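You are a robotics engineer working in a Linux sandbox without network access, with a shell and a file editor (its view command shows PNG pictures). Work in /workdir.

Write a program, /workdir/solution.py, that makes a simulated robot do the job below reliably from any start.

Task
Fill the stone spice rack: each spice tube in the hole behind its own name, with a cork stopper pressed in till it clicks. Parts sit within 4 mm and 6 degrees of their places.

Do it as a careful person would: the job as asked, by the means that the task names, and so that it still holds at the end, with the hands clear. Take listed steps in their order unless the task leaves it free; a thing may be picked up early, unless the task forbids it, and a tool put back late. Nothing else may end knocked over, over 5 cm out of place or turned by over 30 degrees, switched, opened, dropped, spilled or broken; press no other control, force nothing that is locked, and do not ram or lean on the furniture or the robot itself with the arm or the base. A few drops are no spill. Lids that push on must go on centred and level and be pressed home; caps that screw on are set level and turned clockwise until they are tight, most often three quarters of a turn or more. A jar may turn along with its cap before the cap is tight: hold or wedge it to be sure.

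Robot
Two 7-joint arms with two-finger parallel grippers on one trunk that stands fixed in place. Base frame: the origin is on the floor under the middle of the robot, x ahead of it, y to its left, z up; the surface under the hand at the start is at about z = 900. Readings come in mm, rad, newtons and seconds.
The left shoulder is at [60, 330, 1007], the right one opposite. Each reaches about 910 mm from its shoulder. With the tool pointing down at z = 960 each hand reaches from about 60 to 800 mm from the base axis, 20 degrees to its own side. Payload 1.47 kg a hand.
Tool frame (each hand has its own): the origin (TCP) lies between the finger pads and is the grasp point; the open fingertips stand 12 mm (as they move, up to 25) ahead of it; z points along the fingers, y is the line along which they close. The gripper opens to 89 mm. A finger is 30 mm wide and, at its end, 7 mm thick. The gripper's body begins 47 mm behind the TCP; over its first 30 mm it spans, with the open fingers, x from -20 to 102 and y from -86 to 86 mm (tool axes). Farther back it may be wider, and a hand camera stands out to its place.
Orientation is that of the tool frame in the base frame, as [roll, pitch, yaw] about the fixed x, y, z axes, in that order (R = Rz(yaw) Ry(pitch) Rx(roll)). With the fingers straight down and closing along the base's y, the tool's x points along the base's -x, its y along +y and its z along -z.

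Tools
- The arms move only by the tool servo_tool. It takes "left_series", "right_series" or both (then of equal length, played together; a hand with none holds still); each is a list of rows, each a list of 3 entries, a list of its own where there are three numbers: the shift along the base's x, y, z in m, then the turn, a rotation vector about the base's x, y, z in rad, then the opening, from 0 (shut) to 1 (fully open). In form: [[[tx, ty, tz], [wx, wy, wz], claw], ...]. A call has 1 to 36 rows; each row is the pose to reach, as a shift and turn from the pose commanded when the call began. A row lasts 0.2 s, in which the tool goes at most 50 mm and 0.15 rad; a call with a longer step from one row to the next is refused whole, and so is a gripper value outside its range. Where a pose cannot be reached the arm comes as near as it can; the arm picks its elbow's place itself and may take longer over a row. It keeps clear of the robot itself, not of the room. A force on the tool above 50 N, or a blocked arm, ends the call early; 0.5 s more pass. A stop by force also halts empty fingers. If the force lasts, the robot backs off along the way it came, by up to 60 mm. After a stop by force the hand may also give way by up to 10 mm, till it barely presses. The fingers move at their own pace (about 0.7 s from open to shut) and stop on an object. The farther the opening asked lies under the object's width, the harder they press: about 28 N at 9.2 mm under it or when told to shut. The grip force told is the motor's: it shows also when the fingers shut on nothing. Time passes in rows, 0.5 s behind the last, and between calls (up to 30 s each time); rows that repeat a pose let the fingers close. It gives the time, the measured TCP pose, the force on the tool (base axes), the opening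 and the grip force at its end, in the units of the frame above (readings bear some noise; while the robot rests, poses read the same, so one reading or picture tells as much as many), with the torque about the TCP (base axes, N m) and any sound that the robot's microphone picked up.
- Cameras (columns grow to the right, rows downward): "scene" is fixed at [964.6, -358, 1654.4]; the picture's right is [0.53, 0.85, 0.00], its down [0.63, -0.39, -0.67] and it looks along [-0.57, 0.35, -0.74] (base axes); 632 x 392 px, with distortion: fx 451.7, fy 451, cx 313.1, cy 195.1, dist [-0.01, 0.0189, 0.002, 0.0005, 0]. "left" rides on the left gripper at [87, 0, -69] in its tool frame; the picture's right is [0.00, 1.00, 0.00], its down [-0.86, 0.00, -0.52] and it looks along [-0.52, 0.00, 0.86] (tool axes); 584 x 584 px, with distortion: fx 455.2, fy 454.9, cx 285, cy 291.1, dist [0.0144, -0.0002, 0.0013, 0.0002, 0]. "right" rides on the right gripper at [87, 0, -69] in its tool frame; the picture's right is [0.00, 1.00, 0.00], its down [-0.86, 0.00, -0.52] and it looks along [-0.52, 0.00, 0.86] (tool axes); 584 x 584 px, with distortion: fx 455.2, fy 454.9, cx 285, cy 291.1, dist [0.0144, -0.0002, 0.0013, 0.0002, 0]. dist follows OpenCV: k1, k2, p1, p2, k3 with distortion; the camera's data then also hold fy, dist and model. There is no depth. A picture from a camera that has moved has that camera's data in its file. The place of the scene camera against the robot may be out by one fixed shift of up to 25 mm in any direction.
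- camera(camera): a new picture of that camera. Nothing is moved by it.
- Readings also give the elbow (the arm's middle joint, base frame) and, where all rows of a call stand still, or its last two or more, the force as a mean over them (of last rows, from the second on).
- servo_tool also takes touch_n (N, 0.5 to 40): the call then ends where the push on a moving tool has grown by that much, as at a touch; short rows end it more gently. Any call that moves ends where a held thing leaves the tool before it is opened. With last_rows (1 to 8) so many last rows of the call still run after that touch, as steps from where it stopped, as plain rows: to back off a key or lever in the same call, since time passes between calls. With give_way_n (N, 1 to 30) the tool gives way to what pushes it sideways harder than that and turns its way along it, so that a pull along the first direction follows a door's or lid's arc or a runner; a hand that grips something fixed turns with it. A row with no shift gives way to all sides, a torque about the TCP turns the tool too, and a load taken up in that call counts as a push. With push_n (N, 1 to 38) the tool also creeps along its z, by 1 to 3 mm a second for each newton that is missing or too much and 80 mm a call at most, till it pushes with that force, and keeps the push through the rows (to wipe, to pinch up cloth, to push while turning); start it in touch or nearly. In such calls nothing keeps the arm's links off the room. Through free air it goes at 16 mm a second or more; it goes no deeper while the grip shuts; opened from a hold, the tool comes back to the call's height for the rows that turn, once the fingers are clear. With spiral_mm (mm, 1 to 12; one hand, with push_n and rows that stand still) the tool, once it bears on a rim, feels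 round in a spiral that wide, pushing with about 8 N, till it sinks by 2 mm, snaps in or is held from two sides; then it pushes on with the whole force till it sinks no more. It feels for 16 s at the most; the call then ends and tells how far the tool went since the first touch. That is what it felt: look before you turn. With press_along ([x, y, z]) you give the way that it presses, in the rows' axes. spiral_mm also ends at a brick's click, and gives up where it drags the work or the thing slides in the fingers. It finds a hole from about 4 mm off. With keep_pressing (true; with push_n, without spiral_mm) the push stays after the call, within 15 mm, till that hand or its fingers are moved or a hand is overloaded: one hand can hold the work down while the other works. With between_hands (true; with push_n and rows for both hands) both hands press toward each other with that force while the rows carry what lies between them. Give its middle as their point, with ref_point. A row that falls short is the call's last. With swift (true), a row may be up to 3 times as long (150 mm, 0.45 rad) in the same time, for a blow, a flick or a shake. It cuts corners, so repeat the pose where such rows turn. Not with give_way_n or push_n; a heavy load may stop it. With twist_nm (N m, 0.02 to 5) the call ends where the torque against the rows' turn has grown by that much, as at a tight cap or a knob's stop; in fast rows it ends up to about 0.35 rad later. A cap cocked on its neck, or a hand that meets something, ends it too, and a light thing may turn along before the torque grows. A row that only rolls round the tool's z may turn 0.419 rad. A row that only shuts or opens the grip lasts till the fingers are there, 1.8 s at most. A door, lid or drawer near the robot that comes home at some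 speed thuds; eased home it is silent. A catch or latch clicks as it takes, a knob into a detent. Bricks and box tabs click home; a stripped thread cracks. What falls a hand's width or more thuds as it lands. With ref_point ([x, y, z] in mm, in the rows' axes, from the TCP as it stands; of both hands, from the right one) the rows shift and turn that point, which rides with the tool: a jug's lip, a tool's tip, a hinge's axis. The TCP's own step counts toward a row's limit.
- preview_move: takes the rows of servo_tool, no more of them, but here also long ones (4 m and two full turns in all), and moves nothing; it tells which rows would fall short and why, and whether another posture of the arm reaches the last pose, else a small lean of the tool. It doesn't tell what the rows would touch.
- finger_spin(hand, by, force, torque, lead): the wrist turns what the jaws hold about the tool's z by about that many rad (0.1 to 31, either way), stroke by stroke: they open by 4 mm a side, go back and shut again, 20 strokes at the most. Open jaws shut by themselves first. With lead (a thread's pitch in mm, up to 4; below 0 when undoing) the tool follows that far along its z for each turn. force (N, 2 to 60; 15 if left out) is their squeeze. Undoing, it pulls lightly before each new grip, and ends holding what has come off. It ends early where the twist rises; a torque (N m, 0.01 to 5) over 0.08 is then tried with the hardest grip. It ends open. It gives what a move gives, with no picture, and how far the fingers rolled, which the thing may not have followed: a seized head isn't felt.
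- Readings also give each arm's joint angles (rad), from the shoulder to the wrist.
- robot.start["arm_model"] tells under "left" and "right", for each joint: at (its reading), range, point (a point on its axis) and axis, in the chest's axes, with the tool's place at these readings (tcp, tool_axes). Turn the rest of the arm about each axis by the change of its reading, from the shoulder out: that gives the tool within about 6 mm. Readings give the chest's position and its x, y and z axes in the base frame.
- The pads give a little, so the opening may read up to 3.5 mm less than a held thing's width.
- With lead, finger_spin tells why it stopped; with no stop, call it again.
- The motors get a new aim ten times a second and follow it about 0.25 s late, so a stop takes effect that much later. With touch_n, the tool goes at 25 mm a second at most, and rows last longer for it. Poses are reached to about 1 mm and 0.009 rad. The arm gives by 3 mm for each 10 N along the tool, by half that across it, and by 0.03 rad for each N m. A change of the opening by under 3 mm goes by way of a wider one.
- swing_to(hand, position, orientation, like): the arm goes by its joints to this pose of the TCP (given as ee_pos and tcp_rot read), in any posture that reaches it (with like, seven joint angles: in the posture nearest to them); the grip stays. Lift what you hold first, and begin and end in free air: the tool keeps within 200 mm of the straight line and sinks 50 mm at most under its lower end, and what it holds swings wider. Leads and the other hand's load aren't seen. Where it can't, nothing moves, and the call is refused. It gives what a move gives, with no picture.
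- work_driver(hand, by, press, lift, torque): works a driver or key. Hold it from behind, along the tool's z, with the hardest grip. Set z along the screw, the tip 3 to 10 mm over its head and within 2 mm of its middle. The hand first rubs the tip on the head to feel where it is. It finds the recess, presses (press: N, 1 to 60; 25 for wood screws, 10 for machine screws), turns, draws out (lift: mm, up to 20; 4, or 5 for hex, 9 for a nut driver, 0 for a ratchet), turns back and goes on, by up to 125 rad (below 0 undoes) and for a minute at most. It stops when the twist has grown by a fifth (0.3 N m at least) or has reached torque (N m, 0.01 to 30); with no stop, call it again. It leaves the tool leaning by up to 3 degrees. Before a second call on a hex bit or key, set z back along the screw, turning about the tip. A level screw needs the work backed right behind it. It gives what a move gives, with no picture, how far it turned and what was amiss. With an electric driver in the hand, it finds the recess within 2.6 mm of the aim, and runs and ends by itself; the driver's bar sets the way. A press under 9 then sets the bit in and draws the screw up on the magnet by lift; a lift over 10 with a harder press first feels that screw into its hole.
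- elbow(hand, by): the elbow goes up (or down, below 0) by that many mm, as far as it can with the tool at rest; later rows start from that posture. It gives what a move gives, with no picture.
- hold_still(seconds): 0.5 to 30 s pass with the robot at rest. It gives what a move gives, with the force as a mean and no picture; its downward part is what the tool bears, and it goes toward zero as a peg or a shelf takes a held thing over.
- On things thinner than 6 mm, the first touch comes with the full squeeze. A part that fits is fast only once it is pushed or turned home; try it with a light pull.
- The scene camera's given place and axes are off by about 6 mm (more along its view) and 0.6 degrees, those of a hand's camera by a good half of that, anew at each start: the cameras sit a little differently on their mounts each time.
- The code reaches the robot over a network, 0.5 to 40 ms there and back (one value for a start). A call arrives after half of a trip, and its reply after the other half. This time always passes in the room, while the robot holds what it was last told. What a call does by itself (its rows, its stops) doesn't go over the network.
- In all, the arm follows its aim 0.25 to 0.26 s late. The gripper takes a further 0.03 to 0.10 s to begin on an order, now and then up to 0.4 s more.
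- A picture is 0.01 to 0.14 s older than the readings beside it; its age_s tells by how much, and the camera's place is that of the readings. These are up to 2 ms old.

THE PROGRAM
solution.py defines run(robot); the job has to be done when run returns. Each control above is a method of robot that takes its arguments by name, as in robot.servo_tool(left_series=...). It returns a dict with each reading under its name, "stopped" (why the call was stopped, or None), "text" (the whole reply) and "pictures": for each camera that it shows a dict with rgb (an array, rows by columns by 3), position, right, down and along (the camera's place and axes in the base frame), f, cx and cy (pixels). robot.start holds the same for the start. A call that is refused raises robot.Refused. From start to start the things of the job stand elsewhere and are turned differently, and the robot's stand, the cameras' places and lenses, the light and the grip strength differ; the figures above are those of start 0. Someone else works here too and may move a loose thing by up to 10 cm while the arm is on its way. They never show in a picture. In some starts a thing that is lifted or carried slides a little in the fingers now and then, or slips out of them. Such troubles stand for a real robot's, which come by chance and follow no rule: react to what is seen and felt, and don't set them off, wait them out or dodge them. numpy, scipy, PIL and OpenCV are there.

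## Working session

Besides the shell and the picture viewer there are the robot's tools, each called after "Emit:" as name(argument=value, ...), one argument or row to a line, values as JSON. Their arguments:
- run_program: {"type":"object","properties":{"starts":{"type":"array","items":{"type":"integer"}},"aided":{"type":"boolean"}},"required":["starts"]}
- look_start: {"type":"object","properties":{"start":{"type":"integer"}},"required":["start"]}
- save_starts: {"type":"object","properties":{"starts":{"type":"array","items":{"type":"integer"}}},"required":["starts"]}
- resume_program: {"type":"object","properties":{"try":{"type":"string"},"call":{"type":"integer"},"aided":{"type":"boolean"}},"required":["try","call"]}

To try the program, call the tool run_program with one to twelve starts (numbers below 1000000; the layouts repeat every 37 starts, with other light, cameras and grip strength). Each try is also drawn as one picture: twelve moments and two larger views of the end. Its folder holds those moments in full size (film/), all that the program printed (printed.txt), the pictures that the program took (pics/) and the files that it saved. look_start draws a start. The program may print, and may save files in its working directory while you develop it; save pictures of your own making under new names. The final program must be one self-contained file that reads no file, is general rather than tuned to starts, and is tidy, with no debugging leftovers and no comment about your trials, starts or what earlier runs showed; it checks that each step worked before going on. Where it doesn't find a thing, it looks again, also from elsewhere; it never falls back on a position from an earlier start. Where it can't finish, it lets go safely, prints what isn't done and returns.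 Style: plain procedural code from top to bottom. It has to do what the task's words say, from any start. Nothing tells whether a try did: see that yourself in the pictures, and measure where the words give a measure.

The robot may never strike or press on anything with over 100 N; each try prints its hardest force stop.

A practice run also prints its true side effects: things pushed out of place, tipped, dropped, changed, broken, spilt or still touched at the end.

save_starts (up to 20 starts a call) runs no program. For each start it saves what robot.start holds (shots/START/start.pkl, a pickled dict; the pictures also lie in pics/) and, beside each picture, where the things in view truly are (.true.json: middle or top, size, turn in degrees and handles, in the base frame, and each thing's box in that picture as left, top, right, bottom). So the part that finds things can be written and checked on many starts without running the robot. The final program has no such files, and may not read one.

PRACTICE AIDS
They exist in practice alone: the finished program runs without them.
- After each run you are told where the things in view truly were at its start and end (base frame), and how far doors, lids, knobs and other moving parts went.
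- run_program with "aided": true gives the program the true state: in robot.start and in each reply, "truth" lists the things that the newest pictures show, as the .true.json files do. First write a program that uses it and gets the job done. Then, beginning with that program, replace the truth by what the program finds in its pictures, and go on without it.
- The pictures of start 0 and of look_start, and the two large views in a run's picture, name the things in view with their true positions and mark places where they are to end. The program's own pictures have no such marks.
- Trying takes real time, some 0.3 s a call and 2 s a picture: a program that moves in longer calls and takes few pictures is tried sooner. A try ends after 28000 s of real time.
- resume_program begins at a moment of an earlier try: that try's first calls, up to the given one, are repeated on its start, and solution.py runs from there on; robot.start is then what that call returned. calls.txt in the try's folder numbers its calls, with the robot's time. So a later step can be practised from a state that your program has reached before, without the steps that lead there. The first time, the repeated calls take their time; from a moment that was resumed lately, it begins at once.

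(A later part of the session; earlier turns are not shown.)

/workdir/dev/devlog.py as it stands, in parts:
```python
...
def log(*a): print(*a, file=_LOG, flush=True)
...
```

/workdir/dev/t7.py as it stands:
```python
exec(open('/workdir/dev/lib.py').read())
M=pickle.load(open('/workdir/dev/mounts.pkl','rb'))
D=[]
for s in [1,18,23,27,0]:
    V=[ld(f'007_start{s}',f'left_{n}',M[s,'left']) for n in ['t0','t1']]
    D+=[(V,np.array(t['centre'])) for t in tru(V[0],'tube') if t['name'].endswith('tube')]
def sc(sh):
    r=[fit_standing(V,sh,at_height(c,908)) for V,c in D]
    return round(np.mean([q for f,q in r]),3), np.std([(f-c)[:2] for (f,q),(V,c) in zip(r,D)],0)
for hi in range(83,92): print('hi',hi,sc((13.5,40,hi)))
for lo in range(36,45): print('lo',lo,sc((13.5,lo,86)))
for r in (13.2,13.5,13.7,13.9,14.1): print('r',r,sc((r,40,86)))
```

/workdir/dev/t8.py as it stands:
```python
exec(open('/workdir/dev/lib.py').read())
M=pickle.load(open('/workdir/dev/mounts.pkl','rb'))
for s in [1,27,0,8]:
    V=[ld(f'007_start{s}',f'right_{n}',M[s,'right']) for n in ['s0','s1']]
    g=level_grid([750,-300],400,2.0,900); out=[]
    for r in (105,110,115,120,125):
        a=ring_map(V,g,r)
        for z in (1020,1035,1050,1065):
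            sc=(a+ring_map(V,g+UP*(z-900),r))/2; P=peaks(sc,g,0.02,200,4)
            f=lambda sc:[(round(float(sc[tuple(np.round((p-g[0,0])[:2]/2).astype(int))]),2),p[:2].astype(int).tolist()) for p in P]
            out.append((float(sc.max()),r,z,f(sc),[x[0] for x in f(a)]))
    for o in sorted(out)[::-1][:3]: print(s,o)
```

```bash
cd /workdir && cat src/45_fallen.py && cat dev/build.py dev/ed.py dev/lib.py && ls runs 2>/dev/null | tail -30; ls
```

```text
# ---------------------------------------------------------------- finding a part that has fallen


def standing_out(contrast, part):
    """Three numbers for a colour relative to the wood: how dark it is, and the two hues that tell this part best."""
    red, green, blue = np.moveaxis(contrast, -1, 0)
    dark, reddish, yellowish = np.maximum(-red - 0.2, 0) / 0.4, (red - green) / 0.3, (green - blue) / 0.6
    tan = np.maximum(green - 0.6 * red - 0.4 * blue, 0) / 0.08 * (red > -0.35)
    numbers = np.clip(np.stack([dark, reddish, tan if part is CORK else yellowish], -1), -1, 1)
    return np.float32(numbers * ((1, 0.4, 0.7) if part is CORK else (0.7, 1, 1)))


def against_wood(view, part):
    """The view with a layer that tells how each pixel stands out from the table; what isn't table is hidden."""
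    colour = view["log"] - np.log(wood_colour(view) + 14)
    foreign = np.abs(colour - colour.mean(2, keepdims=True)).max(2) > 0.2
    size = int(45 * view["K"][0, 0] / (view["at"][2] - TABLE)) | 1
    disc = cv2.getStructuringElement(cv2.MORPH_ELLIPSE, (size, size))
    free = view["free"] * (1 - cv2.dilate(cv2.morphologyEx(np.uint8(foreign), cv2.MORPH_OPEN, disc), np.ones((5, 5))))
    wood = (free * ~foreign * (np.abs(colour[..., 0]) < 0.25))[..., None]
    around = cv2.GaussianBlur(colour * wood, (0, 0), 15) / (cv2.GaussianBlur(wood, (0, 0), 15)[..., None] + 0.02)
    return {**view, "free": free, "contrast": standing_out(colour - around, part)}


def pieces(thing):
    """A part as cylinders along its axis, its band first: radius, lower and upper end, and how it stands out."""
    if thing["part"] is CORK:
        shapes = [(14.7, 14.7, 27, (110, 59, 25)), (11.2, 0, 14.7, (202, 140, 75))]
    else:
        shapes = [(13.5, 41.5, 86, 0.85 * np.array(LABELS[thing["name"]]) - (0, 0, 15)),
                  (13.3, 0, 41.5, 0.5 * np.add(LOOKS[thing["name"]][1], (130, 100, 85))),
                  (13.3, 86, 110, (175, 128, 90))]
    return [(*shape, standing_out(np.log(np.add(colour, 14) / np.add(WOOD, 14)), thing["part"]))
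            for *shape, colour in shapes]


def band_height(part):
    return (part["band"][1] + part["band"][2]) / 2


def leaning(heading, lean):
    return np.sin(lean) * flat(heading) + np.cos(lean) * UP


def portrait(eye, thing, foot, axis):
    """Points that cover a part and a margin round it as seen from the eye, and what to expect at each."""
    middle, size = foot + axis * thing["part"]["height"] / 2, thing["part"]["height"] / 2 + 12
    side = unit(np.cross(eye - middle, axis + 1e-3))
    cells = level_grid((0, 0), 1, 1 / 12, 0).reshape(-1, 3)
    points = middle + 25 * cells[:, :1] * side + size * cells[:, 1:2] * unit(np.cross(eye - middle, side))
    rays = (points - foot)[:, None] + np.arange(-40, 40)[:, None] * unit(points - eye)[:, None]
    heights = rays @ axis
    radii = np.sqrt(np.maximum((rays ** 2).sum(-1) - heights ** 2, 0))
    wanted, nearest = np.zeros_like(points), np.full(len(points), np.inf)
    for radius, low, high, looks in pieces(thing):
        inside = (radii < radius) & (heights > low) & (heights < high)
        hit = inside.any(1) & (inside.argmax(1) < nearest)
        wanted[hit], nearest[hit] = looks, inside.argmax(1)[hit]
    return points, wanted


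def likeness_at(view, thing, middle, axis, shifts):
    """How well (up to 1) the view shows the part with its band's middle here, for each of the shifts."""
    points, wanted = portrait(view["at"], thing, middle - axis * band_height(thing["part"]), axis)
    pixels = project(view, points) + (project(view, middle + shifts) - project(view, middle))[:, None]
    seen, free = read_pixels(view["contrast"], pixels), read_pixels(view["free"], pixels)[..., None]
    seen = (seen - (seen * free).sum(1, keepdims=True) / (free.sum(1, keepdims=True) + 1e-6)) * free
    seen, wanted = seen.reshape(len(shifts), -1), (wanted - wanted.mean(0)).ravel()
    return seen @ unit(wanted) / np.maximum(np.linalg.norm(seen, axis=1), 0.7 * np.linalg.norm(wanted))


def resting_guesses(views, thing, place):
    """Ways in which the part may rest near this place, the likeliest first: likeness, x, y, heading, lean, z."""
    shifts, guesses = level_grid((0, 0), 15, 2.5, 0).reshape(-1, 3), []
    for lean, height in thing["part"]["rests"]:
        for heading in np.arange(24) * np.pi / 12 if 0 < lean < np.pi else [0]:
            middle, axis = at_height(place, TABLE + height), leaning(heading, lean)
            likeness = np.mean([likeness_at(view, thing, middle, axis, shifts) for view in views], 0)
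            guesses.append((likeness.max(), *(middle + shifts[likeness.argmax()])[:2], heading, lean, middle[2]))
    return sorted(guesses, reverse=True)


def fit_resting(views, thing, place):
    """The foot and axis of the part that the views show resting near this place, or None."""
    part, fits = thing["part"], []
    views, weight = [against_wood(view, part) for view in views], 1.0 if part is CORK else 0.3
    for _, x, y, heading, lean, z in resting_guesses(views, thing, place)[:10]:
        def pose_of(numbers):
            axis = leaning(numbers[2], lean)
            return at_height(numbers, z) - axis * band_height(part), axis

        numbers, share = fit_outline(views, part["band"], pose_of, [x, y, heading], (3, 1.5, 1), np.array([5, 5, 0.3]))
        foot, axis = pose_of(numbers)
        likeness = np.mean([likeness_at(view, thing, at_height(numbers, z), axis, np.zeros((1, 3))) for view in views])
        fits.append((likeness + weight * share, likeness + 0.3 * (share - 0.5), foot, axis))
        log("fit_resting", round(likeness, 2), round(share, 2), numbers, lean)
    _, certainty, foot, axis = max(fits, key=lambda fit: fit[0])
    return (foot, axis) if certainty > (0.59 if part is CORK else 0.45) else None


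def spot_strays(job, view, thing, middle):
    """Places where the view may show this part resting on the table, the likeliest first."""
    view = against_wood(without(view, job, standing(job), rack=True), thing["part"])
    grid, band = level_grid(middle, 280, 2.5, TABLE + 15), pieces(thing)[0][3]
    seen = sample(view, "contrast", grid) * sample(view, "free", grid)[..., None]
    like = np.clip(seen @ band / (band @ band), 0, 1) * (unit(seen) @ unit(band)) ** 2
    foreign = np.clip(2 * np.linalg.norm(seen, axis=-1) - 0.6, 0, 1)
    blobs = cv2.GaussianBlur(like, (0, 0), 4) * (1 - cv2.GaussianBlur(foreign, (0, 0), 16)) ** 2
    guesses = [resting_guesses([view], thing, place)[0] for place in peaks(blobs, grid, 0.06, 35, 6)]
    log("spot_strays", np.array(guesses))
    least = 0.55 if thing["part"] is CORK else 0.38
    return [at_height(guess[1:], TABLE + 15) for guess in sorted(guesses, reverse=True) if guess[0] > least]


def inspect(job, hand, thing, place):
    """Looks at a place from close by in two attitudes; gives the foot and axis of the part there, or None."""
    slanted = 0.17 if np.linalg.norm(place - SHOULDERS[hand]) < 700 else 0.9
    views = [without(look_at(job, hand, place, FREE_HEIGHT + higher, tilt=tilt), job, standing(job), rack=True)
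             for higher, tilt in ((0, LOOK_TILT), (40, slanted))]
    views = [view for view in views if sample(view, "free", place + 12 * flat_ring(12)).mean() > 0.5]
    return fit_resting(views, thing, place) if views else None


def find_fallen(job, thing, last_place):
    """Searches the table for a part, working outward from its last place; gives its foot and axis, or None."""
    spots = [np.array([x, y, TABLE]) for x in (480, 740) for y in (-450, -175, 100, 380)]
    tried = []
    for spot in [at_height(last_place, TABLE)] + sorted(spots, key=lambda spot: np.linalg.norm(spot - last_place)):
        hand = hand_for(spot, job["working"] or "right")
        for place in spot_strays(job, look_at(job, hand, spot, SURVEY_HEIGHT), thing, spot)[:3]:
            hand = hand_for(place, hand)
            if depth_inside(job, [place])[0] > -150 and in_the_open(job, place) and place[0] > 280 \
                    and np.linalg.norm(place - SHOULDERS[hand]) < 800 \
                    and all(np.linalg.norm(place - other) > 8 for other in tried):
                tried.append(place)
                pose = inspect(job, hand, thing, place)
                if pose:
                    log_fallen(job, thing, pose)
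                    return pose
    return None
import sys,glob,re
src='\n\n'.join(open(f).read().rstrip('\n')+'\n' for f in sorted(glob.glob('/workdir/src/*.py')))
if 'final' in sys.argv:
    src='\n'.join(l for l in src.split('\n') if not re.match(r'\s*log(_\w+)?\(',l)).replace(' + DEV_MISS()','')
else:
    src+=open('/workdir/dev/devlog.py').read()+'\n'.join(a for a in sys.argv[1:] if '=' in a)+'\n'
compile(src,'solution.py','exec'); open('/workdir/solution.py','w').write(src); print(src.count('\n'),'lines')
def sub(f,a,b,n=1):
    import glob
    f=glob.glob(f'/workdir/src/{f}*.py')[0]
    s=open(f).read(); assert s.count(a)==n,(f,a,s.count(a)); open(f,'w').write(s.replace(a,b))
def func(f,name,new):
    import glob,re
    f=glob.glob(f'/workdir/src/{f}*.py')[0]
    s=open(f).read(); a=s.index(f'def {name}('); m=re.search(r'\n\n\n(?=\S)',s[a:]); b=a+m.start() if m else len(s.rstrip('\n'))
    s=s[:a]+new.strip('\n')+s[b:] if new.strip() else s[:a].rstrip('\n')+s[b:]
    open(f,'w').write(s)
import glob,pickle,json,time
for f in sorted(glob.glob('/workdir/src/*.py')): exec(compile(open(f).read(),f,'exec'))
np.set_printoptions(suppress=True,precision=2,linewidth=200)
def ld(run,n,mount=np.zeros(6)):
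    r,st=pickle.load(open(f'/workdir/runs/{run}/{n}.pkl','rb')); cam=list(r['pictures'])[0]
    v=make_view(r['pictures'][cam],mount,st.get(cam+'_finger_gap')); v['truth']=r.get('truth',[]); v['st']=st; return v
def tru(v,name): return [t for t in v['truth'] if name in t['name']]
def log(*a): pass
def log_truth(*a): pass
def lj(run,k):
    import os
    d=sorted(glob.glob(f'/workdir/runs/{run}*'))[0]
    job=pickle.load(open(f'{d}/j{k:03d}.pkl','rb'))
    for t in job['things']: t['part']=TUBE if t['part']['height']>50 else CORK
    for h in job['held'].values():
        if h: h['part']=h['thing']['part']
    fs=sorted((f for f in glob.glob(f'{d}/pics/*.png') if not os.path.basename(f).startswith('000')),key=lambda f:int(os.path.basename(f).split('_')[0]))
    pic={**job['pic'],'rgb':cv2.imread(fs[k-1])[:,:,::-1]}; hand=job['hand']
    return job,hand,make_view(pic,job['mount'][hand],finger_gap(job,hand))
def draw(view,pts,box=None,size=560,col=(0,255,0),gain=1.0):
    im=np.clip(255*(view['rgb'][:,:,::-1]/255)**gain,0,255).astype(np.uint8); x,y,w=box or (292,292,584)
    im=cv2.resize(cv2.getRectSubPix(np.ascontiguousarray(im),(w,w),(x,y)),(size,size),interpolation=cv2.INTER_CUBIC)
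    for p in (project(view,pts) if len(pts) else []):
        q=(p-[x,y])*size/w+(size-1)/2; cv2.circle(im,tuple(np.round(q*16).astype(int)),16,col,-1,cv2.LINE_AA,4)
    return im
def show(ims,k=3):
    ims=list(ims); k=min(k,len(ims))
    while len(ims)%k: ims.append(ims[0]*0)
    cv2.imwrite('/workdir/dev/v.jpg',np.vstack([np.hstack(ims[i:i+k]) for i in range(0,len(ims),k)]),[1,92])
018_start318
018_start320
019_start304
019_start4
020_start306
020_start4
021_start407
021_start409
021_start411
021_start415
021_start417
021_start419
021_start421
021_start423
021_start425
021_start431
021_start435
021_start441
022_start445
022_start447
022_start448
022_start451
022_start452
022_start454
022_start457
022_start459
022_start463
022_start467
022_start471
022_start477
dev
pics
runs
shots
solution.py
src
start0
```

```bash
cd /workdir && cat dev/devlog.py && cat /tmp/t8.py && head -c 1500 runs/022_start471/log.txt
```

```text
import pickle as _pk, time as _tm
np.set_printoptions(suppress=True, precision=2, linewidth=220, legacy="1.25")
_LOG = open("log.txt", "w"); _N = {"pic": 0, "call": 0, "truth": {}}
_RNG = np.random.default_rng(5)
def log(*a): print(*a, file=_LOG, flush=True)
def _truth(r):
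    if r.get("truth"): _N["truth"] = r["truth"]
def log_reply(job, control, arguments, r):
    _N["call"] += 1
    hand = arguments.get("hand") or ("left" if "left_series" in arguments else "right")
    p, R = hand_pose(job, hand)
    ex = [l for l in r["text"].split("\n") if not l.startswith(("left_", "right_", "chest", "time_s", "left joints", "right joints"))]
    opt = {k: v for k, v in arguments.items() if k in ("touch_n", "push_n", "by")}
    log(f"  #{_N['call']} t{r['time_s']} {control[:5]} {hand[0]}", opt or "", p, np.degrees(attitude(R)).round(1), "F", r[hand + "_ft_force"], "g", r[hand + "_finger_gap"],
        "el", np.round(r[hand + "_elbow"]).astype(int), "q", np.round(r[hand + "_joint angles"], 2), ex or "")
def log_picture(job, hand, picture):
    _N["pic"] += 1; _N["call"] += 1
    _pk.dump({k: v for k, v in job.items() if k != "robot"} | {"hand": hand, "pic": {k: v for k, v in picture.items() if k != "rgb"}, "now": {k: v for k, v in job["now"].items() if k != "pictures"}, "truth": _N["truth"]}, open(f"j{_N['pic']:03d}.pkl", "wb"))
    log("  PIC", _N["pic"], hand, "cpu", round(_tm.process_time()))
def log_truth(job, name, places, more=""):
    T = [t for t in _N["truth"] if (name in t["name"])]
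    if not T: return
    if name == "rack": log("TRUTH rack", places[:2] - T[0]["centre"][:2], round(np.degrees(wrap(places[2] - np.radians(T[0]["yaw"]))), 1)); return
    for p in np.reshape(places, (-1, 3)):
        t = min(T, key=lambda t: np.linalg.norm(p[:2] - t["centre"][:2])); log("TRUTH", name, p, p[:2] - t["centre"][:2], more)
def DEV_MISS():
    m = MISS * flat(_RNG.uniform(0, 7))
    if MISS: log("DEV_MISS", m)
    return m
MISS = 0
_run = run
def run(robot):
    cam = robot.camera
    def camera(**k):
        r = cam(**k); _truth(r); return r
    robot.camera = camera
    _run(robot)
def log_held(job, hand):
    f, a = held_pose(job, hand); part = job["held"][hand]["part"]; c = f + a * part["height"] / 2
    T = [t for t in _N["truth"] if t["name"].endswith(("tube", "stopper"))]
    if T:
        t = min(T, key=lambda t: np.linalg.norm(c - t["centre"])); e = t["centre"] - c
        log("TRUTH held", e, t["tilt"], "BIG" if np.abs(e).max() > 2.2 or t["tilt"] > 3 else "")

def log_fallen(job, thing, pose):
    c = pose[0] + pose[1] * thing["part"]["height"] / 2
    T = [t for t in _N["truth"] if t["name"].endswith(("tube", "stopper"))]
    t = min(T, key=lambda t: np.linalg.norm(c - t["centre"])) if T else None
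    log("FALLEN", thing.get("name", "cork"), c, pose[1], t and (t["name"], t["centre"], t["yaw"], t["tilt"]))
DROPS = ()
_take = take
def take(job, hand, thing, tilt, heading):
    _take(job, hand, thing, tilt, heading)
    _N["takes"] = _N.get("takes", 0) + 1
    if _N["takes"] in DROPS:
        rng = np.random.default_rng(int(thing["foot"][0]))
        p, R = hand_pose(job, hand)
        if thing["part"] is TUBE:
            s = free_spots(job)[rng.integers(2)]; travel(job, hand, s, tool_axes(bearing(hand, s), tilt))
        else:
            move(job, hand, p - UP * rng.uniform(60, 130), touch_n=4)
        d = flat(rng.uniform(0, 7)) * rng.uniform(0, 15) + UP * rng.uniform(0, 10)
        order(job, "servo_tool", **{hand + "_series": [[(d * (i + 1) / 1000).tolist(), [0, 0, 0], 0.0 if i < 1 else 0.5] for i in range(4)]})
        move(job, hand, hand_pose(job, hand)[0] + 30 * UP); stay(job, hand)
        log("DROPPED", thing.get("name", "cork"), hand_pose(job, hand)[0])
        check_hold(job, hand)
import sys; sys.path.insert(0,'/tmp')
from t7 import *
tot=[]
for d in sorted(glob.glob(f'runs/{sys.argv[1]}*')):
  for hh,h in (('l','left'),('r','right')):
    R=[]
    for l in open(d+'/log.txt'):
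        m=re.match(r'  #(\d+) t([\d.]+) (\w+) '+hh+r' .*?(\[[^]]*\]) (\[[^]]*\]) F .* g ([\d.]+) el \[([^]]*)\] q \[([^]]*)\](.*)',l)
        if m: R.append((int(m[1]),float(m[2]),m[3],np.array(m[4][1:-1].split(),float),np.array(m[7].split(),int),np.array(m[8].split(),float),m[9]))
    S=[]
    for a,b in zip(R,R[1:]):
        if b[2]=='swing':
            P=fk(h,a[5])[0]; T=np.array([fk(h,a[5]+s*(b[5]-a[5]))[0][7]-P[7] for s in np.linspace(0,1,9)])
            S.append((round(T[:,2].min()),round(np.linalg.norm(T,axis=1).max()),d[5:],b[0],round(a[3][2]),a[4][1].item(),b[4][1].item(),a[5][:3],b[5][:3],round(b[1]-a[1],1)))
    tot+=S
    print(d[5:],hh,'top y',sorted(abs(r[4][1].item()) for r in R)[-4:],'max q3',max(abs(r[5][2]) for r in R), 'swings',len(S), 'of',len(R))
for s in sorted(tot,key=lambda s:-s[1])[:10]: print(*s)
plant [940.35 135.37 900.  ]
  #1 t3.4 swing r  [ 480.3 -450.1 1199.7] [ 0.2 30.8] F [0.5, -1.3, 0.1] g 88.7 el [ -39 -346 1286] q [ 0.01 -0.51 -0.26  2.04  0.    1.08 -0.26] 
  #2 t6.7 swing l  [ 480.   339.8 1200. ] [-0.2 30.9] F [-0.1, 0.3, 0.5] g 88.9 el [ -46  285 1282] q [-0.3  -0.57  0.18  2.09  0.19  1.08 -0.17] 
  #3 t8.4 servo l  [ 502.4  260.7 1209.8] [-7.6 31. ] F [0.1, -0.2, -0.3] g 88.9 el [ -26  296 1288] q [-0.24 -0.49  0.28  2.    0.2   1.08 -0.13] 
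  #4 t9.3 servo l  [ 521.7  180.7 1220.6] [-16.   30.9] F [-0.8, 0.2, 0.7] g 88.9 el [   8  299 1299] q [-0.18 -0.36  0.39  1.85  0.18  1.09 -0.1 ] 
  #5 t10.4 servo l  [ 547.2   98.5 1229.4] [-23.5  31. ] F [0.0, -0.4, 1.0] g 88.9 el [  62  304 1303] q [-0.13 -0.17  0.51  1.66  0.1   1.09 -0.03] 
  #6 t11.5 servo l  [ 567.3   18.3 1241.5] [-31.5  30.9] F [-0.2, -0.5, -0.4] g 88.9 el [ 128  301 1295] q [-0.04  0.09  0.63  1.38 -0.07  1.15  0.04] 
  #7 t13.0 servo l  [ 568.3   17.7 1241.3] [-31.5  30.9] F [0.1, -0.1, 0.2] g 88.9 el [ 129  299 1298] q [-0.03  0.09  0.63  1.38 -0.08  1.15  0.04] 
  PIC 1 left cpu 4
find_rack 0 [656.64  -9.52   6.22] 1.0 True 414 0.008148193
find_rack 1 [698.93 -12.09   6.22] 0.86 False 357 0.52274704
find_rack -1 [614.31  -6.95   6.22] 0.86 False 356 0.34215164
find_rack 2 [741.25 -14.68   6.22] 0.74 False 297 0.52069473
find_rack -2 [572.01  -4.36   6.22] 0.73 False 301 0.41780758
TRUTH rack [-3.36  0.48] -0.5
  #9 t18.5 servo l  [ 547.1  100.4 1230.8] [-24.   31.3] F [-0.6, -0.2, -
```

```bash
cd /workdir && cat > /tmp/t9.py <<'E'
import re,glob,sys,numpy as np
np.set_printoptions(suppress=True,precision=2,linewidth=200)
for d in sorted(glob.glob('runs/02[12]*')+glob.glob('runs/018*')):
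  for hh in 'lr':
    R=[]
    for l in open(d+'/log.txt'):
        m=re.match(r'  #(\d+) t([\d.]+) (\w+) '+hh+r' .*?(\[[^]]*\]) (\[[^]]*\]) F .* g ([\d.]+) el \[([^]]*)\] q \[([^]]*)\](.*)',l)
        if m: R.append(np.array(m[8].split(),float))
    R=np.array(R); print(d[5:],hh,'q5',R[:,4].min(),R[:,4].max(),'q6',R[:,5].min(),R[:,5].max(),'q7',R[:,6].min(),R[:,6].max(),(abs(R[:,4])>1.6).sum())
E
python /tmp/t9.py | awk '$NF>0 || $7<0.15'; grep -n "#" runs/022_start471/log.txt | awk '{print}' | grep -n "at its end" | head -3; cat /tmp/t7.py
```

```text
018_start239 r q5 -1.7 1.9 q6 0.2 2.0 q7 -2.4 2.2 6
018_start300 r q5 -1.8 2.1 q6 -0.6 1.9 q7 -2.2 2.4 8
018_start302 l q5 -1.1 0.8 q6 -0.6 1.8 q7 -1.5 1.4 0
018_start302 r q5 -0.6 0.6 q6 -0.6 2.0 q7 -2.1 1.3 0
018_start304 l q5 -0.9 1.1 q6 -0.1 2.5 q7 -0.8 2.0 0
018_start304 r q5 -1.8 0.7 q6 -0.5 2.1 q7 -1.1 2.3 3
018_start306 l q5 -0.9 0.8 q6 0.1 1.6 q7 -1.5 1.3 0
018_start306 r q5 -0.7 0.9 q6 -0.3 2.0 q7 -1.6 1.3 0
018_start308 r q5 -2.4 0.7 q6 -0.3 2.2 q7 -1.3 2.5 5
018_start310 l q5 -0.9 0.7 q6 0.1 1.8 q7 -1.2 2.1 0
018_start310 r q5 -2.3 2.6 q6 -0.5 2.1 q7 -2.7 2.5 17
018_start312 l q5 -1.5 0.8 q6 -0.2 1.6 q7 -1.5 1.3 0
018_start312 r q5 -1.4 1.5 q6 -0.6 2.0 q7 -1.9 1.7 0
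018_start314 r q5 -2.0 0.8 q6 -0.0 2.1 q7 -2.2 2.2 2
018_start316 l q5 -0.9 1.1 q6 -0.6 1.9 q7 -1.4 1.8 0
018_start316 r q5 -1.8 0.6 q6 -0.6 1.9 q7 -1.3 2.3 2
018_start318 l q5 -1.1 1.8 q6 0.1 1.9 q7 -2.2 1.6 2
018_start318 r q5 -0.6 0.7 q6 -0.3 2.0 q7 -1.4 1.2 0
018_start320 l q5 -1.1 0.7 q6 -0.1 1.5 q7 -1.7 1.5 0
018_start320 r q5 -1.9 1.9 q6 0.2 2.0 q7 -2.4 2.4 13
021_start409 l q5 -0.78 0.59 q6 0.07 1.8 q7 -1.18 1.81 0
021_start415 r q5 -0.72 0.92 q6 -0.2 1.3 q7 -1.52 1.17 0
021_start417 l q5 -0.79 0.78 q6 -0.22 1.6 q7 -1.35 1.3 0
021_start419 r q5 -0.64 0.74 q6 0.02 1.57 q7 -1.28 1.3 0
021_start421 l q5 -0.72 0.74 q6 0.13 1.78 q7 -1.19 2.0 0
021_start421 r q5 -0.93 0.49 q6 0.05 1.47 q7 -1.15 1.45 0
021_start423 l q5 -1.29 0.79 q6 -0.14 1.43 q7 -1.56 1.31 0
021_start431 l q5 -1.53 0.69 q6 0.13 1.47 q7 -1.69 1.8 0
021_start431 r q5 -1.25 0.68 q6 0.11 1.22 q7 -1.25 1.78 0
022_start445 l q5 -1.77 2.56 q6 -0.66 2.06 q7 -2.22 2.29 7
022_start448 r q5 -1.78 1.13 q6 0.37 1.91 q7 -2.28 2.35 4
022_start451 l q5 -0.86 0.74 q6 -0.34 1.96 q7 -1.38 1.75 0
022_start451 r q5 -0.73 1.05 q6 -0.9 2.06 q7 -1.42 1.37 0
022_start452 r q5 -1.79 1.13 q6 -0.2 2.12 q7 -1.66 2.34 7
022_start454 l q5 -0.77 0.8 q6 -0.61 1.96 q7 -1.35 1.3 0
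022_start457 l q5 -2.98 1.45 q6 -0.93 1.83 q7 -1.74 2.97 259
022_start459 l q5 -0.72 0.77 q6 -0.32 1.73 q7 -1.72 1.3 0
022_start459 r q5 -2.22 2.16 q6 -0.68 1.77 q7 -2.28 2.22 22
022_start463 l q5 -0.73 0.79 q6 -0.52 2.08 q7 -1.51 2.15 0
022_start463 r q5 -1.96 2.48 q6 0.12 1.98 q7 -2.58 2.35 14
022_start467 r q5 -0.64 0.67 q6 -0.38 1.48 q7 -1.01 1.13 0
022_start471 r q5 -0.65 3.08 q6 -1.65 1.7 q7 -3.08 1.22 52
022_start477 r q5 -0.85 0.67 q6 -0.68 1.8 q7 -2.05 1.27 0
638:1167:  #746 t955.9 servo r  [ 559.4 -114.9 1114.3] [23.6 18.6] F [-0.3, 0.0, 0.2] g 36.0 el [ 282 -236 1180] q [ 0.25  0.81  0.79  0.47  2.49 -1.64 -2.96] ['right hand out of reach, approached as far as the arm can: row 2 (row 2: joint 6 at its end (1 is at the shoulder); short by 8.0 mm and 0.035 rad)']
639:1168:  #747 t956.6 servo r  [ 559.4 -114.6 1113.8] [23.5 18.6] F [0.7, 0.0, 0.3] g 36.0 el [ 284 -232 1181] q [ 0.25  0.82  0.79  0.46  2.48 -1.65 -2.97] ['right hand out of reach, approached as far as the arm can: row 1 (row 1: joint 6 at its end (1 is at the shoulder); short by 19.0 mm and 0.07 rad)']
640:1169:  #748 t957.4 servo r  [ 559.6 -114.9 1112.9] [23.5 18.5] F [-0.2, -0.9, 0.2] g 36.0 el [ 281 -235 1179] q [ 0.25  0.81  0.79  0.47  2.49 -1.64 -2.96] ['right hand out of reach, approached as far as the arm can: row 1 (row 1: joint 6 at its end (1 is at the shoulder); short by 19.0 mm and 0.07 rad)']
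import glob,re,numpy as np,sys,pickle
from scipy.spatial.transform import Rotation as Ro
M=pickle.load(open('shots/4/start.pkl','rb'))['arm_model']
def fk(h,q):
    m=M[h]; P=np.vstack([m['point'],m['tcp']])+[0,0,1007]; A=np.vstack([m['axis'],m['tool_axes']]).astype(float)
    for k,a in enumerate(q-np.array(m['at'])):
        R=Ro.from_rotvec(a*A[k]); P[k:]=P[k]+R.apply(P[k:]-P[k]); A[k:]=R.apply(A[k:])
    return P,A
def ik(h,q,P0,A0):
    q=q.copy()
    for _ in range(30):
        P,A=fk(h,q); e=np.r_[(P0[7]-P[7])/1000,Ro.from_matrix(A0[7:].T@A[7:]).as_rotvec()*0.3]
        J=np.c_[np.cross(A[:7],P[7]-P[:7])/1000,A[:7]*0.3].T; q+=J.T@np.linalg.solve(J@J.T+1e-4*np.eye(6),e)
    return q
if __name__=='__main__':
  out=[]
  for d in sorted(glob.glob('runs/01[6789]*')):
    last={'l':0,'r':0}
    for l in open(d+'/log.txt'):
        m=re.match(r'  #(\d+) t([\d.]+) (\w+) ([lr]) .*?(\[[^]]*\]) (\[[^]]*\]) F .* g ([\d.]+) el \[([^]]*)\] q \[([^]]*)\](.*)',l)
        if not m: continue
        q=np.array(m[9].split(),float); z=float(m[5][1:-1].split()[2]); h={'l':'left','r':'right'}[m[4]]
        if z<1075: continue
        if abs(q[2])>0.8 and last[m[4]]<=0.8:
            P,A=fk(h,q); b=np.arctan2(*(P[4]-P[0])[1::-1]); like=np.r_[-b,q[1]*np.cos(q[2]),0,q[3:]]; t=ik(h,like,P,A)
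            T=np.array([fk(h,q+s*(t-q))[0][7]-P[7] for s in np.linspace(0,1,9)])
            out.append((T[:,2].min(),np.linalg.norm(T,axis=1).max(),m[4],q[:3],t[:3].round(1)))
        last[m[4]]=abs(q[2])
  print(len(out)); out.sort(key=lambda x:x[0])
  print(np.percentile([o[0] for o in out],[0,1,5,20,50]),np.percentile([o[1] for o in out],[50,80,95,99,100]))
  for o in out[:14]: print(round(o[0]),round(o[1]),*o[2:])
```

```bash
cd /workdir && short() { sed -E 's/ F \[[^]]*\]//; s/ +/ /g' | cut -c1-190; }; grep -n "#" runs/022_start471/log.txt | awk -F'#' '{split($2,a," "); if (a[1]>=715 && a[1]<=746) print}' | short; echo; python - <<'E'
import re,numpy as np
for run,hh in (('022_start457','l'),('022_start459','r')):
  last=0
  for l in open(f'/workdir/runs/{run}/log.txt'):
    m=re.match(r'  #(\d+) t([\d.]+) (\w+) '+hh+r' .*?(\[[^]]*\]) (\[[^]]*\]) F .* g ([\d.]+) el \[([^]]*)\] q \[([^]]*)\](.*)',l)
    if m:
        q=np.array(m[8].split(),float)
        if (abs(q[4])>1.6)!=(last>1.6): print(run,m[1],m[3],m[4],m[5],q)
        last=abs(q[4])
E
```

```text
1129: #715 t912.1 servo r [ 531.6 -144.8 1088.1] [ 82.2 -15.3] g 29.3 el [ 182 -300 1278] q [ 0.06 0.27 0.52 1.38 -0.34 1.7 -0.88] 
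1130: #716 t913.5 servo r [ 533. -138.2 1088. ] [65.1 5.5] g 29.3 el [ 122 -312 1299] q [-0.1 0.06 0.47 1.66 0.04 1.36 -0.77] 
1131: #717 t914.8 servo r [ 535.7 -134. 1090.1] [47.7 26.5] g 29.3 el [ 51 -304 1304] q [-0.21 -0.21 0.47 2.03 0.42 0.94 -0.75] 
1132: #718 t916.1 servo r [ 536.4 -128.4 1089.2] [30.6 47.5] g 29.3 el [ -4 -298 1296] q [-0.11 -0.39 0.49 2.38 0.78 0.37 -0.74] 
1133: #719 t917.2 servo r [ 538.7 -124.1 1089.8] [22.1 57.7] g 29.3 el [ 0 -304 1296] q [ 0.02 -0.35 0.51 2.46 0.99 -0.01 -0.78] 
1134: #720 t920.8 servo r {'touch_n': 4} [ 537.5 -125.5 1013.6] [22.1 57.7] g 29.3 el [ 78 -354 1303] q [ 1.13 -0.2 -0.53 2.61 0.65 -0.39 -0.59] 
1135: #721 t923.1 servo r {'touch_n': 4} [ 538.3 -124.4 972.3] [22.1 57.7] g 29.3 el [ 100 -327 1306] q [ 1.29 -0.07 -0.81 2.68 0.22 -0.51 -0.19] 
1136: #722 t925.1 servo r {'touch_n': 4} [ 539.9 -123.1 943.2] [21.9 57.7] g 29.3 el [ 114 -287 1296] q [ 1.26 0.09 -0.85 2.69 -0.03 -0.61 0.09] 
1137: #723 t927.4 servo r {'touch_n': 3} [ 539.6 -123.5 928.9] [21.7 58. ] g 29.3 el [ 126 -267 1289] q [ 1.2 0.16 -0.83 2.69 -0.1 -0.67 0.18] ["stopped in row 9 (right hand): the force on t
1139: #724 t928.3 servo r [ 539.6 -123.5 928.9] [21.8 57.9] g 36.0 el [ 126 -267 1289] q [ 1.2 0.16 -0.83 2.69 -0.1 -0.67 0.18] 
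1140: #725 t929.8 servo r [ 539.5 -123.2 1044.7] [21.8 57.8] g 36.0 el [ 64 -349 1303] q [ 0.9 -0.22 -0.25 2.49 1.1 -0.3 -0.97] 
1141: #726 t930.9 servo r [ 540. -124.2 1090.8] [21.7 58. ] g 36.0 el [ 72 -354 1305] q [ 1.05 -0.22 -0.39 2.14 2.12 -0.35 -2.06] 
1142: #727 t931.9 servo r [ 533.8 -126. 1125.9] [21.9 51.3] g 36.0 el [ 102 -362 1299] q [ 1.58 -0.22 -0.91 1.84 2.53 -0.61 -2.57] 
1143: #728 t932.7 servo r [ 528.3 -130.7 1165.7] [22.8 44.4] g 36.0 el [ 129 -353 1296] q [ 2.09 -0.22 -1.41 1.54 2.68 -0.89 -2.78] 
1144: #729 t933.6 servo r [ 528.8 -131.1 1216.6] [22.8 44.3] g 36.0 el [ 167 -355 1281] q [ 2.4 -0.34 -1.52 1.32 2.48 -1.11 -2.71] 
1145: #730 t937.2 swing r [ 528.9 -131.7 1216. ] [22.7 44.4] g 36.0 el [ 132 -310 1294] q [-0.16 0.09 0.63 1.28 3.05 -1.02 -3.07] 
1146: #731 t938.3 servo r [ 529.4 -128.9 1165.4] [22.4 44. ] g 36.0 el [ 110 -314 1301] q [-0.57 0.02 1.01 1.5 3.08 -0.86 -3.08] 
1147: #732 t939.0 servo r [ 522.5 -130.1 1203.4] [23. 37.9] g 36.0 el [ 170 -323 1280] q [-0.39 0.26 1.12 1.19 2.74 -1.18 -2.88] 
1148: #733 t940.1 servo r [ 524.1 -130.1 1252.3] [23. 37.7] g 36.0 el [ 212 -295 1262] q [-0.08 0.44 1.07 0.78 2.5 -1.46 -2.87] 
1149: #734 t941.6 swing r [ 524. -129.6 1252.4] [23.3 37.6] g 36.0 el [ 199 -279 1265] q [ 0.24 0.36 0.35 0.73 2.95 -1.41 -3.06] 
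1150: #735 t942.5 servo r [ 524.4 -131. 1203.2] [23.1 37.7] g 36.0 el [ 160 -304 1288] q [-0. 0.19 0.54 1.16 2.98 -1.16 -3.04] 
1151: #736 t943.9 servo r [ 516. -133.2 1238.2] [23.2 31. ] g 36.0 el [ 236 -253 1234] q [ 0.26 0.55 0.54 0.46 2.74 -1.64 -3.02] 
1152: #737 t944.6 servo r [ 516. -133.2 1238.1] [23.2 31. ] g 36.0 el [ 233 -255 1234] q [ 0.26 0.55 0.54 0.47 2.74 -1.64 -3.02] 
1160: #739 t949.8 servo r [ 514.4 -133.1 1128.8] [23. 31.1] g 36.0 el [ 160 -319 1286] q [-0.32 0.21 0.92 1.4 2.88 -1.08 -2.94] 
1161: #740 t950.8 servo r [ 516.1 -135. 1090. ] [23.1 31. ] g 36.0 el [ 156 -327 1291] q [-0.47 0.2 1.06 1.55 2.84 -0.97 -2.91] 
1162: #741 t951.7 servo r [ 517.3 -134.3 1141.2] [23.5 30.9] g 36.0 el [ 180 -335 1280] q [-0.47 0.32 1.22 1.35 2.68 -1.16 -2.83] 
1163: #742 t953.2 swing r [ 517.6 -134.8 1141.5] [23.5 31. ] g 36.0 el [ 160 -307 1291] q [ 0. 0.18 0.5 1.32 3.01 -1.12 -3.06] 
1164: #743 t954.1 servo r [ 517.7 -134.6 1091.9] [23.5 31. ] g 36.0 el [ 151 -312 1288] q [-0.19 0.15 0.68 1.52 3. -0.96 -3.04] 
1165: #744 t954.8 servo r [ 517.9 -135.3 1091.3] [23.5 30.9] g 36.0 el [ 150 -313 1291] q [-0.18 0.15 0.68 1.52 3. -0.96 -3.04] 
1167: #746 t955.9 servo r [ 559.4 -114.9 1114.3] [23.6 18.6] g 36.0 el [ 282 -236 1180] q [ 0.25 0.81 0.79 0.47 2.49 -1.64 -2.96] ['right hand out of reach, approached as far as the arm can:

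022_start457 630 servo [ 509.8  -63.1 1140.2] [-36.   68.3] [ 0.28 -0.09  0.29  2.   -1.96 -0.07  1.96]
022_start457 648 servo [ 614.1 -143.3 1138.9] [-26.1  71.8] [ 1.35  0.42 -0.87  1.62 -1.36 -0.03  1.69]
022_start457 649 servo [ 615.9 -140.1 1036.9] [-26.1  72.1] [ 1.18  0.48 -0.59  1.59 -2.3   0.12  2.62]
022_start457 653 servo [ 614.5 -144.5 1140.7] [-26.2  71.9] [ 1.3   0.4  -0.79  1.61 -1.41 -0.01  1.71]
022_start457 654 servo [ 615.5   14.5 1139.7] [-17.9  72. ] [ 1.42  0.04 -0.97  1.92 -1.96  0.13  2.03]
022_start457 681 servo [ 493.7  111.4 1139.5] [ 2.3 72.1] [-0.17 -0.65  0.6   2.48 -1.24  0.23  1.69]
022_start457 683 servo [ 494.5  108.  1073.1] [ 2.2 71.7] [ 0.06 -0.47  0.5   2.51 -1.68  0.43  2.1 ]
022_start457 687 servo [ 490.7  109.2 1097.1] [ 2.2 72. ] [ 0.09 -0.52  0.46  2.51 -1.57  0.42  1.98]
022_start457 805 servo [ 613.2 -139.6 1039.7] [-25.8  72.1] [ 1.07  0.44 -0.45  1.63 -2.23  0.17  2.48]
022_start457 809 servo [ 616.6 -141.1 1142.1] [-26.4  72. ] [ 1.16  0.36 -0.62  1.6  -1.5   0.04  1.74]
022_start457 810 servo [ 615.   -27.2 1140.2] [-20.1  72.1] [ 1.17  0.11 -0.68  1.84 -1.89  0.11  2.  ]
022_start457 899 servo [ 538.2  -64.8 1139.7] [-3.7 71.8] [ 0.06  0.    0.82  1.97 -1.53  0.76  1.84]
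022_start457 900 servo [ 531.  -147.5 1140.5] [-1.1 71.9] [ 0.3   0.34  0.88  1.69 -1.63  1.15  1.8 ]
022_start457 923 servo [ 615.4 -139.7 1139.3] [-26.2  72.1] [ 1.4   0.44 -0.95  1.62 -1.37 -0.07  1.72]
022_start457 928 servo [ 612.6   15.2 1139.2] [-18.1  71.7] [ 1.73  0.05 -1.3   1.92 -1.95  0.11  2.04]
022_start457 930 swing [ 613.5   14.6 1188.7] [-18.1  71.5] [ 0.9  -0.03 -0.44  1.92 -1.54  0.14  1.58]
022_start457 931 servo [ 613.4   13.4 1139.4] [-18.   71.6] [ 0.89  0.02 -0.43  1.93 -1.92  0.14  1.98]
022_start457 1019 servo [ 547.3   18.7 1139.6] [-3.8 72.2] [-0.15 -0.25  0.76  2.16 -1.52  0.43  1.86]
022_start459 1601 servo [568.5  -2.2 972.5] [ 5.9 57.7] [ 0.28  0.14  0.38  2.13 -1.72  0.5   2.  ]
022_start459 1605 servo [ 566.1   -0.8 1046.5] [ 5.8 57.7] [ 0.26  0.01  0.38  2.11 -1.4   0.46  1.69]
022_start459 1648 servo [573.7 -10.2 973.3] [58.4 57.6] [ 0.52  0.13 -0.02  2.13  1.7   0.44 -2.  ]
022_start459 1652 servo [ 572.5  -12.3 1046. ] [58.  57.8] [ 0.51  0.01 -0.02  2.12  1.41  0.44 -1.69]
022_start459 1692 servo [ 569.2   -5.2 1014. ] [22.  57.5] [-0.06  0.08  0.56  2.1  -1.85  0.12  1.88]
022_start459 1697 servo [ 571.    -5.7 1046.2] [22.1 57.9] [-0.06  0.03  0.53  2.11 -1.6   0.08  1.64]
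022_start459 1739 servo [ 572.6   -9.7 1015.2] [46.1 57.7] [ 0.55  0.06  0.07  2.11  1.76  0.16 -1.86]
022_start459 1745 servo [ 568.6   -7.8 1066.9] [46.1 58. ] [ 0.55 -0.03  0.08  2.14  1.39  0.16 -1.49]
022_start459 1753 servo [567.3  -1.1 973.2] [-1.9 57.7] [ 0.1   0.19  0.65  2.1  -1.61  0.7   1.99]
022_start459 1757 servo [ 567.6    0.3 1046.5] [-1.9 57.9] [ 0.08  0.06  0.65  2.06 -1.36  0.66  1.75]
```

```bash
cd /workdir && cat src/10_camera.py src/15_shapes.py; sed -n 725,730p runs/022_start471/calls.txt | cut -c1-200; cat dev/elbow_run.py
```

```text
# ---------------------------------------------------------------- pictures


def flat(angle):
    return np.array([np.cos(angle), np.sin(angle), 0.0])


def at_height(point, z):
    return np.array([point[0], point[1], z], float)


def wrap(angle):
    return (angle + np.pi) % (2 * np.pi) - np.pi


def make_view(picture, mount=np.zeros(6), gap=None):
    """A picture with its camera; mount is the camera's shift and turn from its given place."""
    u, _, vt = np.linalg.svd(np.stack([picture["right"], picture["down"], picture["along"]], 1).astype(float))
    rgb = np.asarray(picture["rgb"], np.float32)
    view = {"given": (np.array(picture["position"], float), u @ vt),
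            "K": np.array([[picture["f"], 0, picture["cx"]], [0, picture.get("fy", picture["f"]), picture["cy"]],
                           [0, 0, 1.0]]),
            "dist": np.array(picture.get("dist", np.zeros(5)), float),
            "rgb": rgb, "log": np.log(cv2.GaussianBlur(rgb, (0, 0), 0.7) + 14),
            "free": np.ones(rgb.shape[:2], np.float32)}
    view["free"][[0, 1, -2, -1]] = view["free"][:, [0, 1, -2, -1]] = 0
    view = remount(view, mount)
    if gap is not None:
        mask_fingers(view, gap)
    return view


def remount(view, mount):
    place, axes = view["given"]
    return {**view, "mount": mount, "at": place + axes @ mount[:3],
            "axes": axes @ Rotation.from_rotvec(mount[3:]).as_matrix()}


def project(view, points):
    q = (np.asarray(points, float) - view["at"]) @ view["axes"]
    depth = np.maximum(q[..., 2], 1e-3)
    x, y = np.clip(q[..., 0] / depth, -1.6, 1.6), np.clip(q[..., 1] / depth, -1.6, 1.6)
    k1, k2, p1, p2, k3 = view["dist"]
    r2 = np.minimum(x * x + y * y, 1.5)
    gain = 1 + r2 * (k1 + r2 * (k2 + r2 * k3))
    u = x * gain + 2 * p1 * x * y + p2 * (r2 + 2 * x * x)
    v = y * gain + p1 * (r2 + 2 * y * y) + 2 * p2 * x * y
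    return np.stack([u, v], -1) * np.diag(view["K"])[:2] + view["K"][:2, 2]


def onto_plane(view, pixels, z):
    """Where the rays of these pixels meet the level plane at height z."""
    plain = cv2.undistortPoints(np.asarray(pixels, float).reshape(-1, 1, 2), view["K"], view["dist"]).reshape(-1, 2)
    rays = np.c_[plain, np.ones(len(plain))] @ view["axes"].T
    return view["at"] + rays * ((z - view["at"][2]) / rays[:, 2])[:, None]


def read_pixels(image, pixels):
    listed = np.zeros((-(-pixels[..., 0].size // 1024) * 1024, 2), np.float32)
    listed[:pixels[..., 0].size] = pixels.reshape(-1, 2)
    values = cv2.remap(image, listed.reshape(-1, 1024, 2), None, cv2.INTER_LINEAR)
    return values.reshape((-1,) + image.shape[2:])[:pixels[..., 0].size].reshape(pixels.shape[:-1] + image.shape[2:])


def sample(view, layer, points):
    return read_pixels(view[layer], project(view, points))


def level_grid(middle, span, step, z):
    ticks = np.arange(-span, span + step / 2, step)
    x, y = np.meshgrid(middle[0] + ticks, middle[1] + ticks, indexing="ij")
    return np.stack([x, y, np.full_like(x, z)], -1)


def blank_out(view, corners, margin=3):
    """Marks the outline of these points as hidden."""
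    hull = cv2.convexHull(np.round(project(view, corners)).astype(np.int32))
    cv2.fillConvexPoly(view["free"], hull, 0)
    cv2.polylines(view["free"], [hull], True, 0, 2 * margin)


def mask_fingers(view, gap):
    place, axes = view["given"]
    tool = axes @ CAMERA_AXES.T
    tcp = place - tool @ CAMERA_AT
    for low, high in finger_boxes(gap):
        for side in (1, -1):
            corners = np.array(list(itertools.product(*zip(low, high)))) * [1, side, 1]
            blank_out(view, tcp + corners @ tool.T, 3 if view["mount"].any() else 24)


def find_edges(view, points, normals, reach, sign=0):
    """Shift along each normal to the strongest edge (sign: +1 grows brighter, 0 any change), and its strength."""
    steps = np.linspace(-reach - 0.5, reach + 0.5, int(8 * reach) + 5)
    pixels = project(view, points[:, None] + steps[:, None] * normals[:, None])
    slope = gaussian_filter1d(read_pixels(view["log"], pixels), 1.0, axis=1, order=1, mode="nearest")
    slope /= np.linalg.norm(pixels[:, -1] - pixels[:, 0], axis=1)[:, None, None] / (len(steps) - 1) + 1e-6
    slope = sign * slope.mean(2) if sign else np.sqrt((slope ** 2).mean(2))
    best = 1 + np.argmax(slope[:, 1:-1] * (1 - 0.4 * (steps[1:-1] / reach) ** 2), 1)
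    before, peak, after = (slope[np.arange(len(points)), best + k] for k in (-1, 0, 1))
    fine = np.clip(0.5 * (before - after) / np.minimum(before - 2 * peak + after, -1e-6), -1, 1)
    shift = steps[best] + fine * (steps[1] - steps[0])
    seen = read_pixels(view["free"], pixels).min(1) > 0.99
    return shift, np.where(seen, np.maximum(peak, 1e-3), 0)


def shifted_sum(layer, offsets, step):
    """For each cell, the sum of the layer at these offsets (mm) from it."""
    cells = np.round(np.asarray(offsets)[:, :2] / step).astype(int)
    pad = np.abs(cells).max() + 1
    wide = cv2.copyMakeBorder(layer, pad, pad, pad, pad, cv2.BORDER_CONSTANT, value=0)
    total = np.zeros_like(layer)
    for i, j in cells + pad:
        total += wide[i:i + layer.shape[0], j:j + layer.shape[1]]
    return total


def tint(rgb):
    """Colour without brightness: a vector whose direction is the hue and whose length the saturation."""
    r, g, b = np.moveaxis(rgb / (rgb.max(-1, keepdims=True) + 8), -1, 0)
    return (r - (g + b) / 2) + 1j * 0.866 * (g - b)


def like_label(rgb, name):
    """0 to 1: how well colours fit the label of this spice."""
    seen, wanted = tint(rgb), tint(np.array(LABELS[name], float))
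    hue = np.exp(-(np.angle(seen * np.conj(wanted)) / 0.35) ** 2)
    return (hue * np.clip((np.abs(seen) - 0.12) / 0.15, 0, 1)).astype(np.float32)


def colour_gap(seen, wanted):
    """How much two colours differ; their brightness counts for less than their hue."""
    miss = np.log(np.add(seen, 25.0) / np.add(wanted, 25.0))
    return ((miss - miss.mean()) ** 2).sum() + 0.5 * miss.mean() ** 2
# ---------------------------------------------------------------- round things in pictures


def unit(vector):
    return vector / (np.linalg.norm(vector, axis=-1, keepdims=True) + 1e-9)


def flat_ring(count):
    angles = np.arange(count) * 2 * np.pi / count
    return np.c_[np.cos(angles), np.sin(angles), np.zeros(count)]


def ring_map(views, grid, radius, faint=0.04):
    """For each cell of a level grid, how clearly (0 to 1) the views show a circle of this radius round it."""
    step = grid[1, 0, 0] - grid[0, 0, 0]
    ticks = np.arange(-int(radius / step) - 3, int(radius / step) + 4) * step
    spoke = ticks[:, None] + 1j * ticks[None]
    ring = np.exp(-((np.abs(spoke) - radius) / step) ** 2)
    ring /= ring.sum()
    facing = ring * np.exp(2j * np.angle(spoke))
    total, in_view = 0, 0
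    for view in views:
        pixels = project(view, grid)
        image = cv2.GaussianBlur(read_pixels(view["log"], pixels), (0, 0), 0.6)
        free = cv2.erode(read_pixels(view["free"], pixels), np.ones((3, 3)))
        slope = np.gradient(image, axis=0) + 1j * np.gradient(image, axis=1)
        edge = (slope ** 2).mean(2)
        edge *= free / (np.abs(edge) + faint ** 2)
        total += sum(cv2.filter2D(np.float32(part(edge)), -1, part(facing), borderType=cv2.BORDER_CONSTANT)
                     for part in (np.real, np.imag))
        in_view += cv2.filter2D(free, -1, ring, borderType=cv2.BORDER_CONSTANT)
    return total / np.maximum(in_view + 0.1, 0.6)


def peaks(score, grid, least, apart, count):
    """The places of the highest scores, no two of them close together."""
    score, found = score.copy(), []
    while len(found) < count and score.max() > least:
        cell = np.unravel_index(np.argmax(score), score.shape)
        found.append(grid[cell])
        score[np.linalg.norm(grid - grid[cell], axis=-1) < apart] = -np.inf
    return found


def band_outline(eye, foot, axis, radius, low, high, bevel):
    """Points on the outline of a band round an axis, each with the direction that crosses the outline there.

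    The outline is the circle that faces the eye, the near halves of the other one and of the bevel, and the two sides.
    """
    sides = np.arange(low + 5, high - 4, 6)
    if (eye - foot) @ axis < low:
        low, high, bevel = high, low, 0
    to_eye = eye - foot - axis * ((eye - foot) @ axis)
    near, distance = unit(to_eye + 1e-6), np.linalg.norm(to_eye)
    edge = np.arccos(min(radius / max(distance, 1e-6), 1.0))
    arcs = [(radius, high, angle, 0) for angle in np.arange(48) * np.pi / 24]
    if bevel:
        arcs += [(radius - bevel, high + bevel, angle, 0) for angle in np.linspace(-1.2, 1.2, 13)]
    if distance > radius + 4:
        arcs += [(radius, low, angle, 0) for angle in np.linspace(-edge, edge, 21)]
        arcs += [(radius, z, angle, 1) for z in sides for angle in (edge, -edge)]
    radii, heights, angles, upright = np.array(arcs).T[..., None]
    spokes = np.cos(angles) * near + np.sin(angles) * np.cross(axis, near)
    points = foot + radii * spokes + heights * axis
    return points, unit(np.cross(points - eye, np.where(upright, axis, np.cross(axis, spokes))))


def outline_score(view, points, across):
    """How strongly (0 to 1) the picture shows edges at these points; leading axes of points are kept."""
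    half = across * np.linalg.norm(points - view["at"], axis=-1, keepdims=True) / view["K"][0, 0]
    one, two = project(view, points + half), project(view, points - half)
    contrast = np.linalg.norm(read_pixels(view["log"], one) - read_pixels(view["log"], two), axis=-1)
    free = read_pixels(view["free"], one)
    return (contrast / (contrast + 0.15) * free).sum(-1) / (free.sum(-1) + 0.1 * free.shape[-1])


def fit_outline(views, shape, pose_of, start, reaches, spread):
    """Moves a band (shape: radius, low, high, bevel) onto the edges in the views.

    pose_of turns the numbers that are fitted into the band's foot and axis; spread is how far each may stray.
    Gives the numbers and the share of the outline in view that lies on an edge.
    """
    numbers, share = np.array(start, float), 0.0
    for reach in reaches:
        foot, axis = pose_of(numbers)
        marks, in_view = [], 0
        for view in views:
            points, across = band_outline(view["at"], foot, axis, *shape)
            shift, strength = find_edges(view, points, across, reach)
            marks.append(np.c_[points - foot, across, shift][strength > 0.015])
            in_view += (strength > 0).sum()
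        marks = np.vstack(marks)
        if len(marks) < 15:
            return numbers, 0.0

        def misses(trial):
            new_foot, new_axis = pose_of(trial)
            moved = new_foot - foot + np.cross(np.cross(axis, new_axis), marks[:, :3])
            return np.r_[(moved * marks[:, 3:6]).sum(1) - marks[:, 6], 0.2 * (trial - start) / spread]

        fit = least_squares(misses, numbers, loss="cauchy", f_scale=reach / 4, x_scale=spread)
        numbers, share = fit.x, (np.abs(fit.fun[:len(marks)]) < 0.45).sum() / in_view
    return numbers, share


def fit_standing(views, shape, foot, reaches=(2.0, 1.0, 0.7), rise=0.01):
    """Refines the foot of an upright thing (rise: how unsure its height is); also gives the share that fits."""
    return fit_outline(views, shape, lambda place: (place, UP), foot, reaches, np.array([5.0, 5.0, rise]))
725 929.8 s servo_tool
726 930.9 s servo_tool
727 931.9 s servo_tool
728 932.7 s servo_tool
729 933.6 s servo_tool
730 937.2 s swing_to
def run(robot):
    job = {"robot": robot, "now": dict(robot.start), "working": None, "clicked": False,
           "gap": dict.fromkeys(SHOULDERS, FULL_GAP), "held": dict.fromkeys(SHOULDERS)}
    for hand in ("right", "left"):
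        unfold(job, hand)
    rng = np.random.default_rng(int(robot.start["left_ee_pos"][0]))
    P = [(446,128,9,29),(464,260,-40,24),(657,-229,-42,43),(500,140,-45,43),None,(394,-43,-49,25),(351,54,-49,31),None,(700,100,-66,25),(457,128,-66,31),None,(456,-104,22,31),None,(676,40,110,-24),None,(393,153,-26,25),(391,260,-26,31),None]
    P += [(rng.uniform(380,720), rng.uniform(-150,350), rng.uniform(-70,60), rng.uniform(10,45)) if k % 4 else None for k in range(1, 25)]
    for hand, side in SIDES.items():
      for p in P:
        try:
            if p is None: park(job, hand)
            else: travel(job, hand, np.array([p[0], side*p[1], 1110.0]), tool_axes(side*np.radians(p[2]), np.radians(p[3])))
        except Setback as e: log("SETBACK", e)
```

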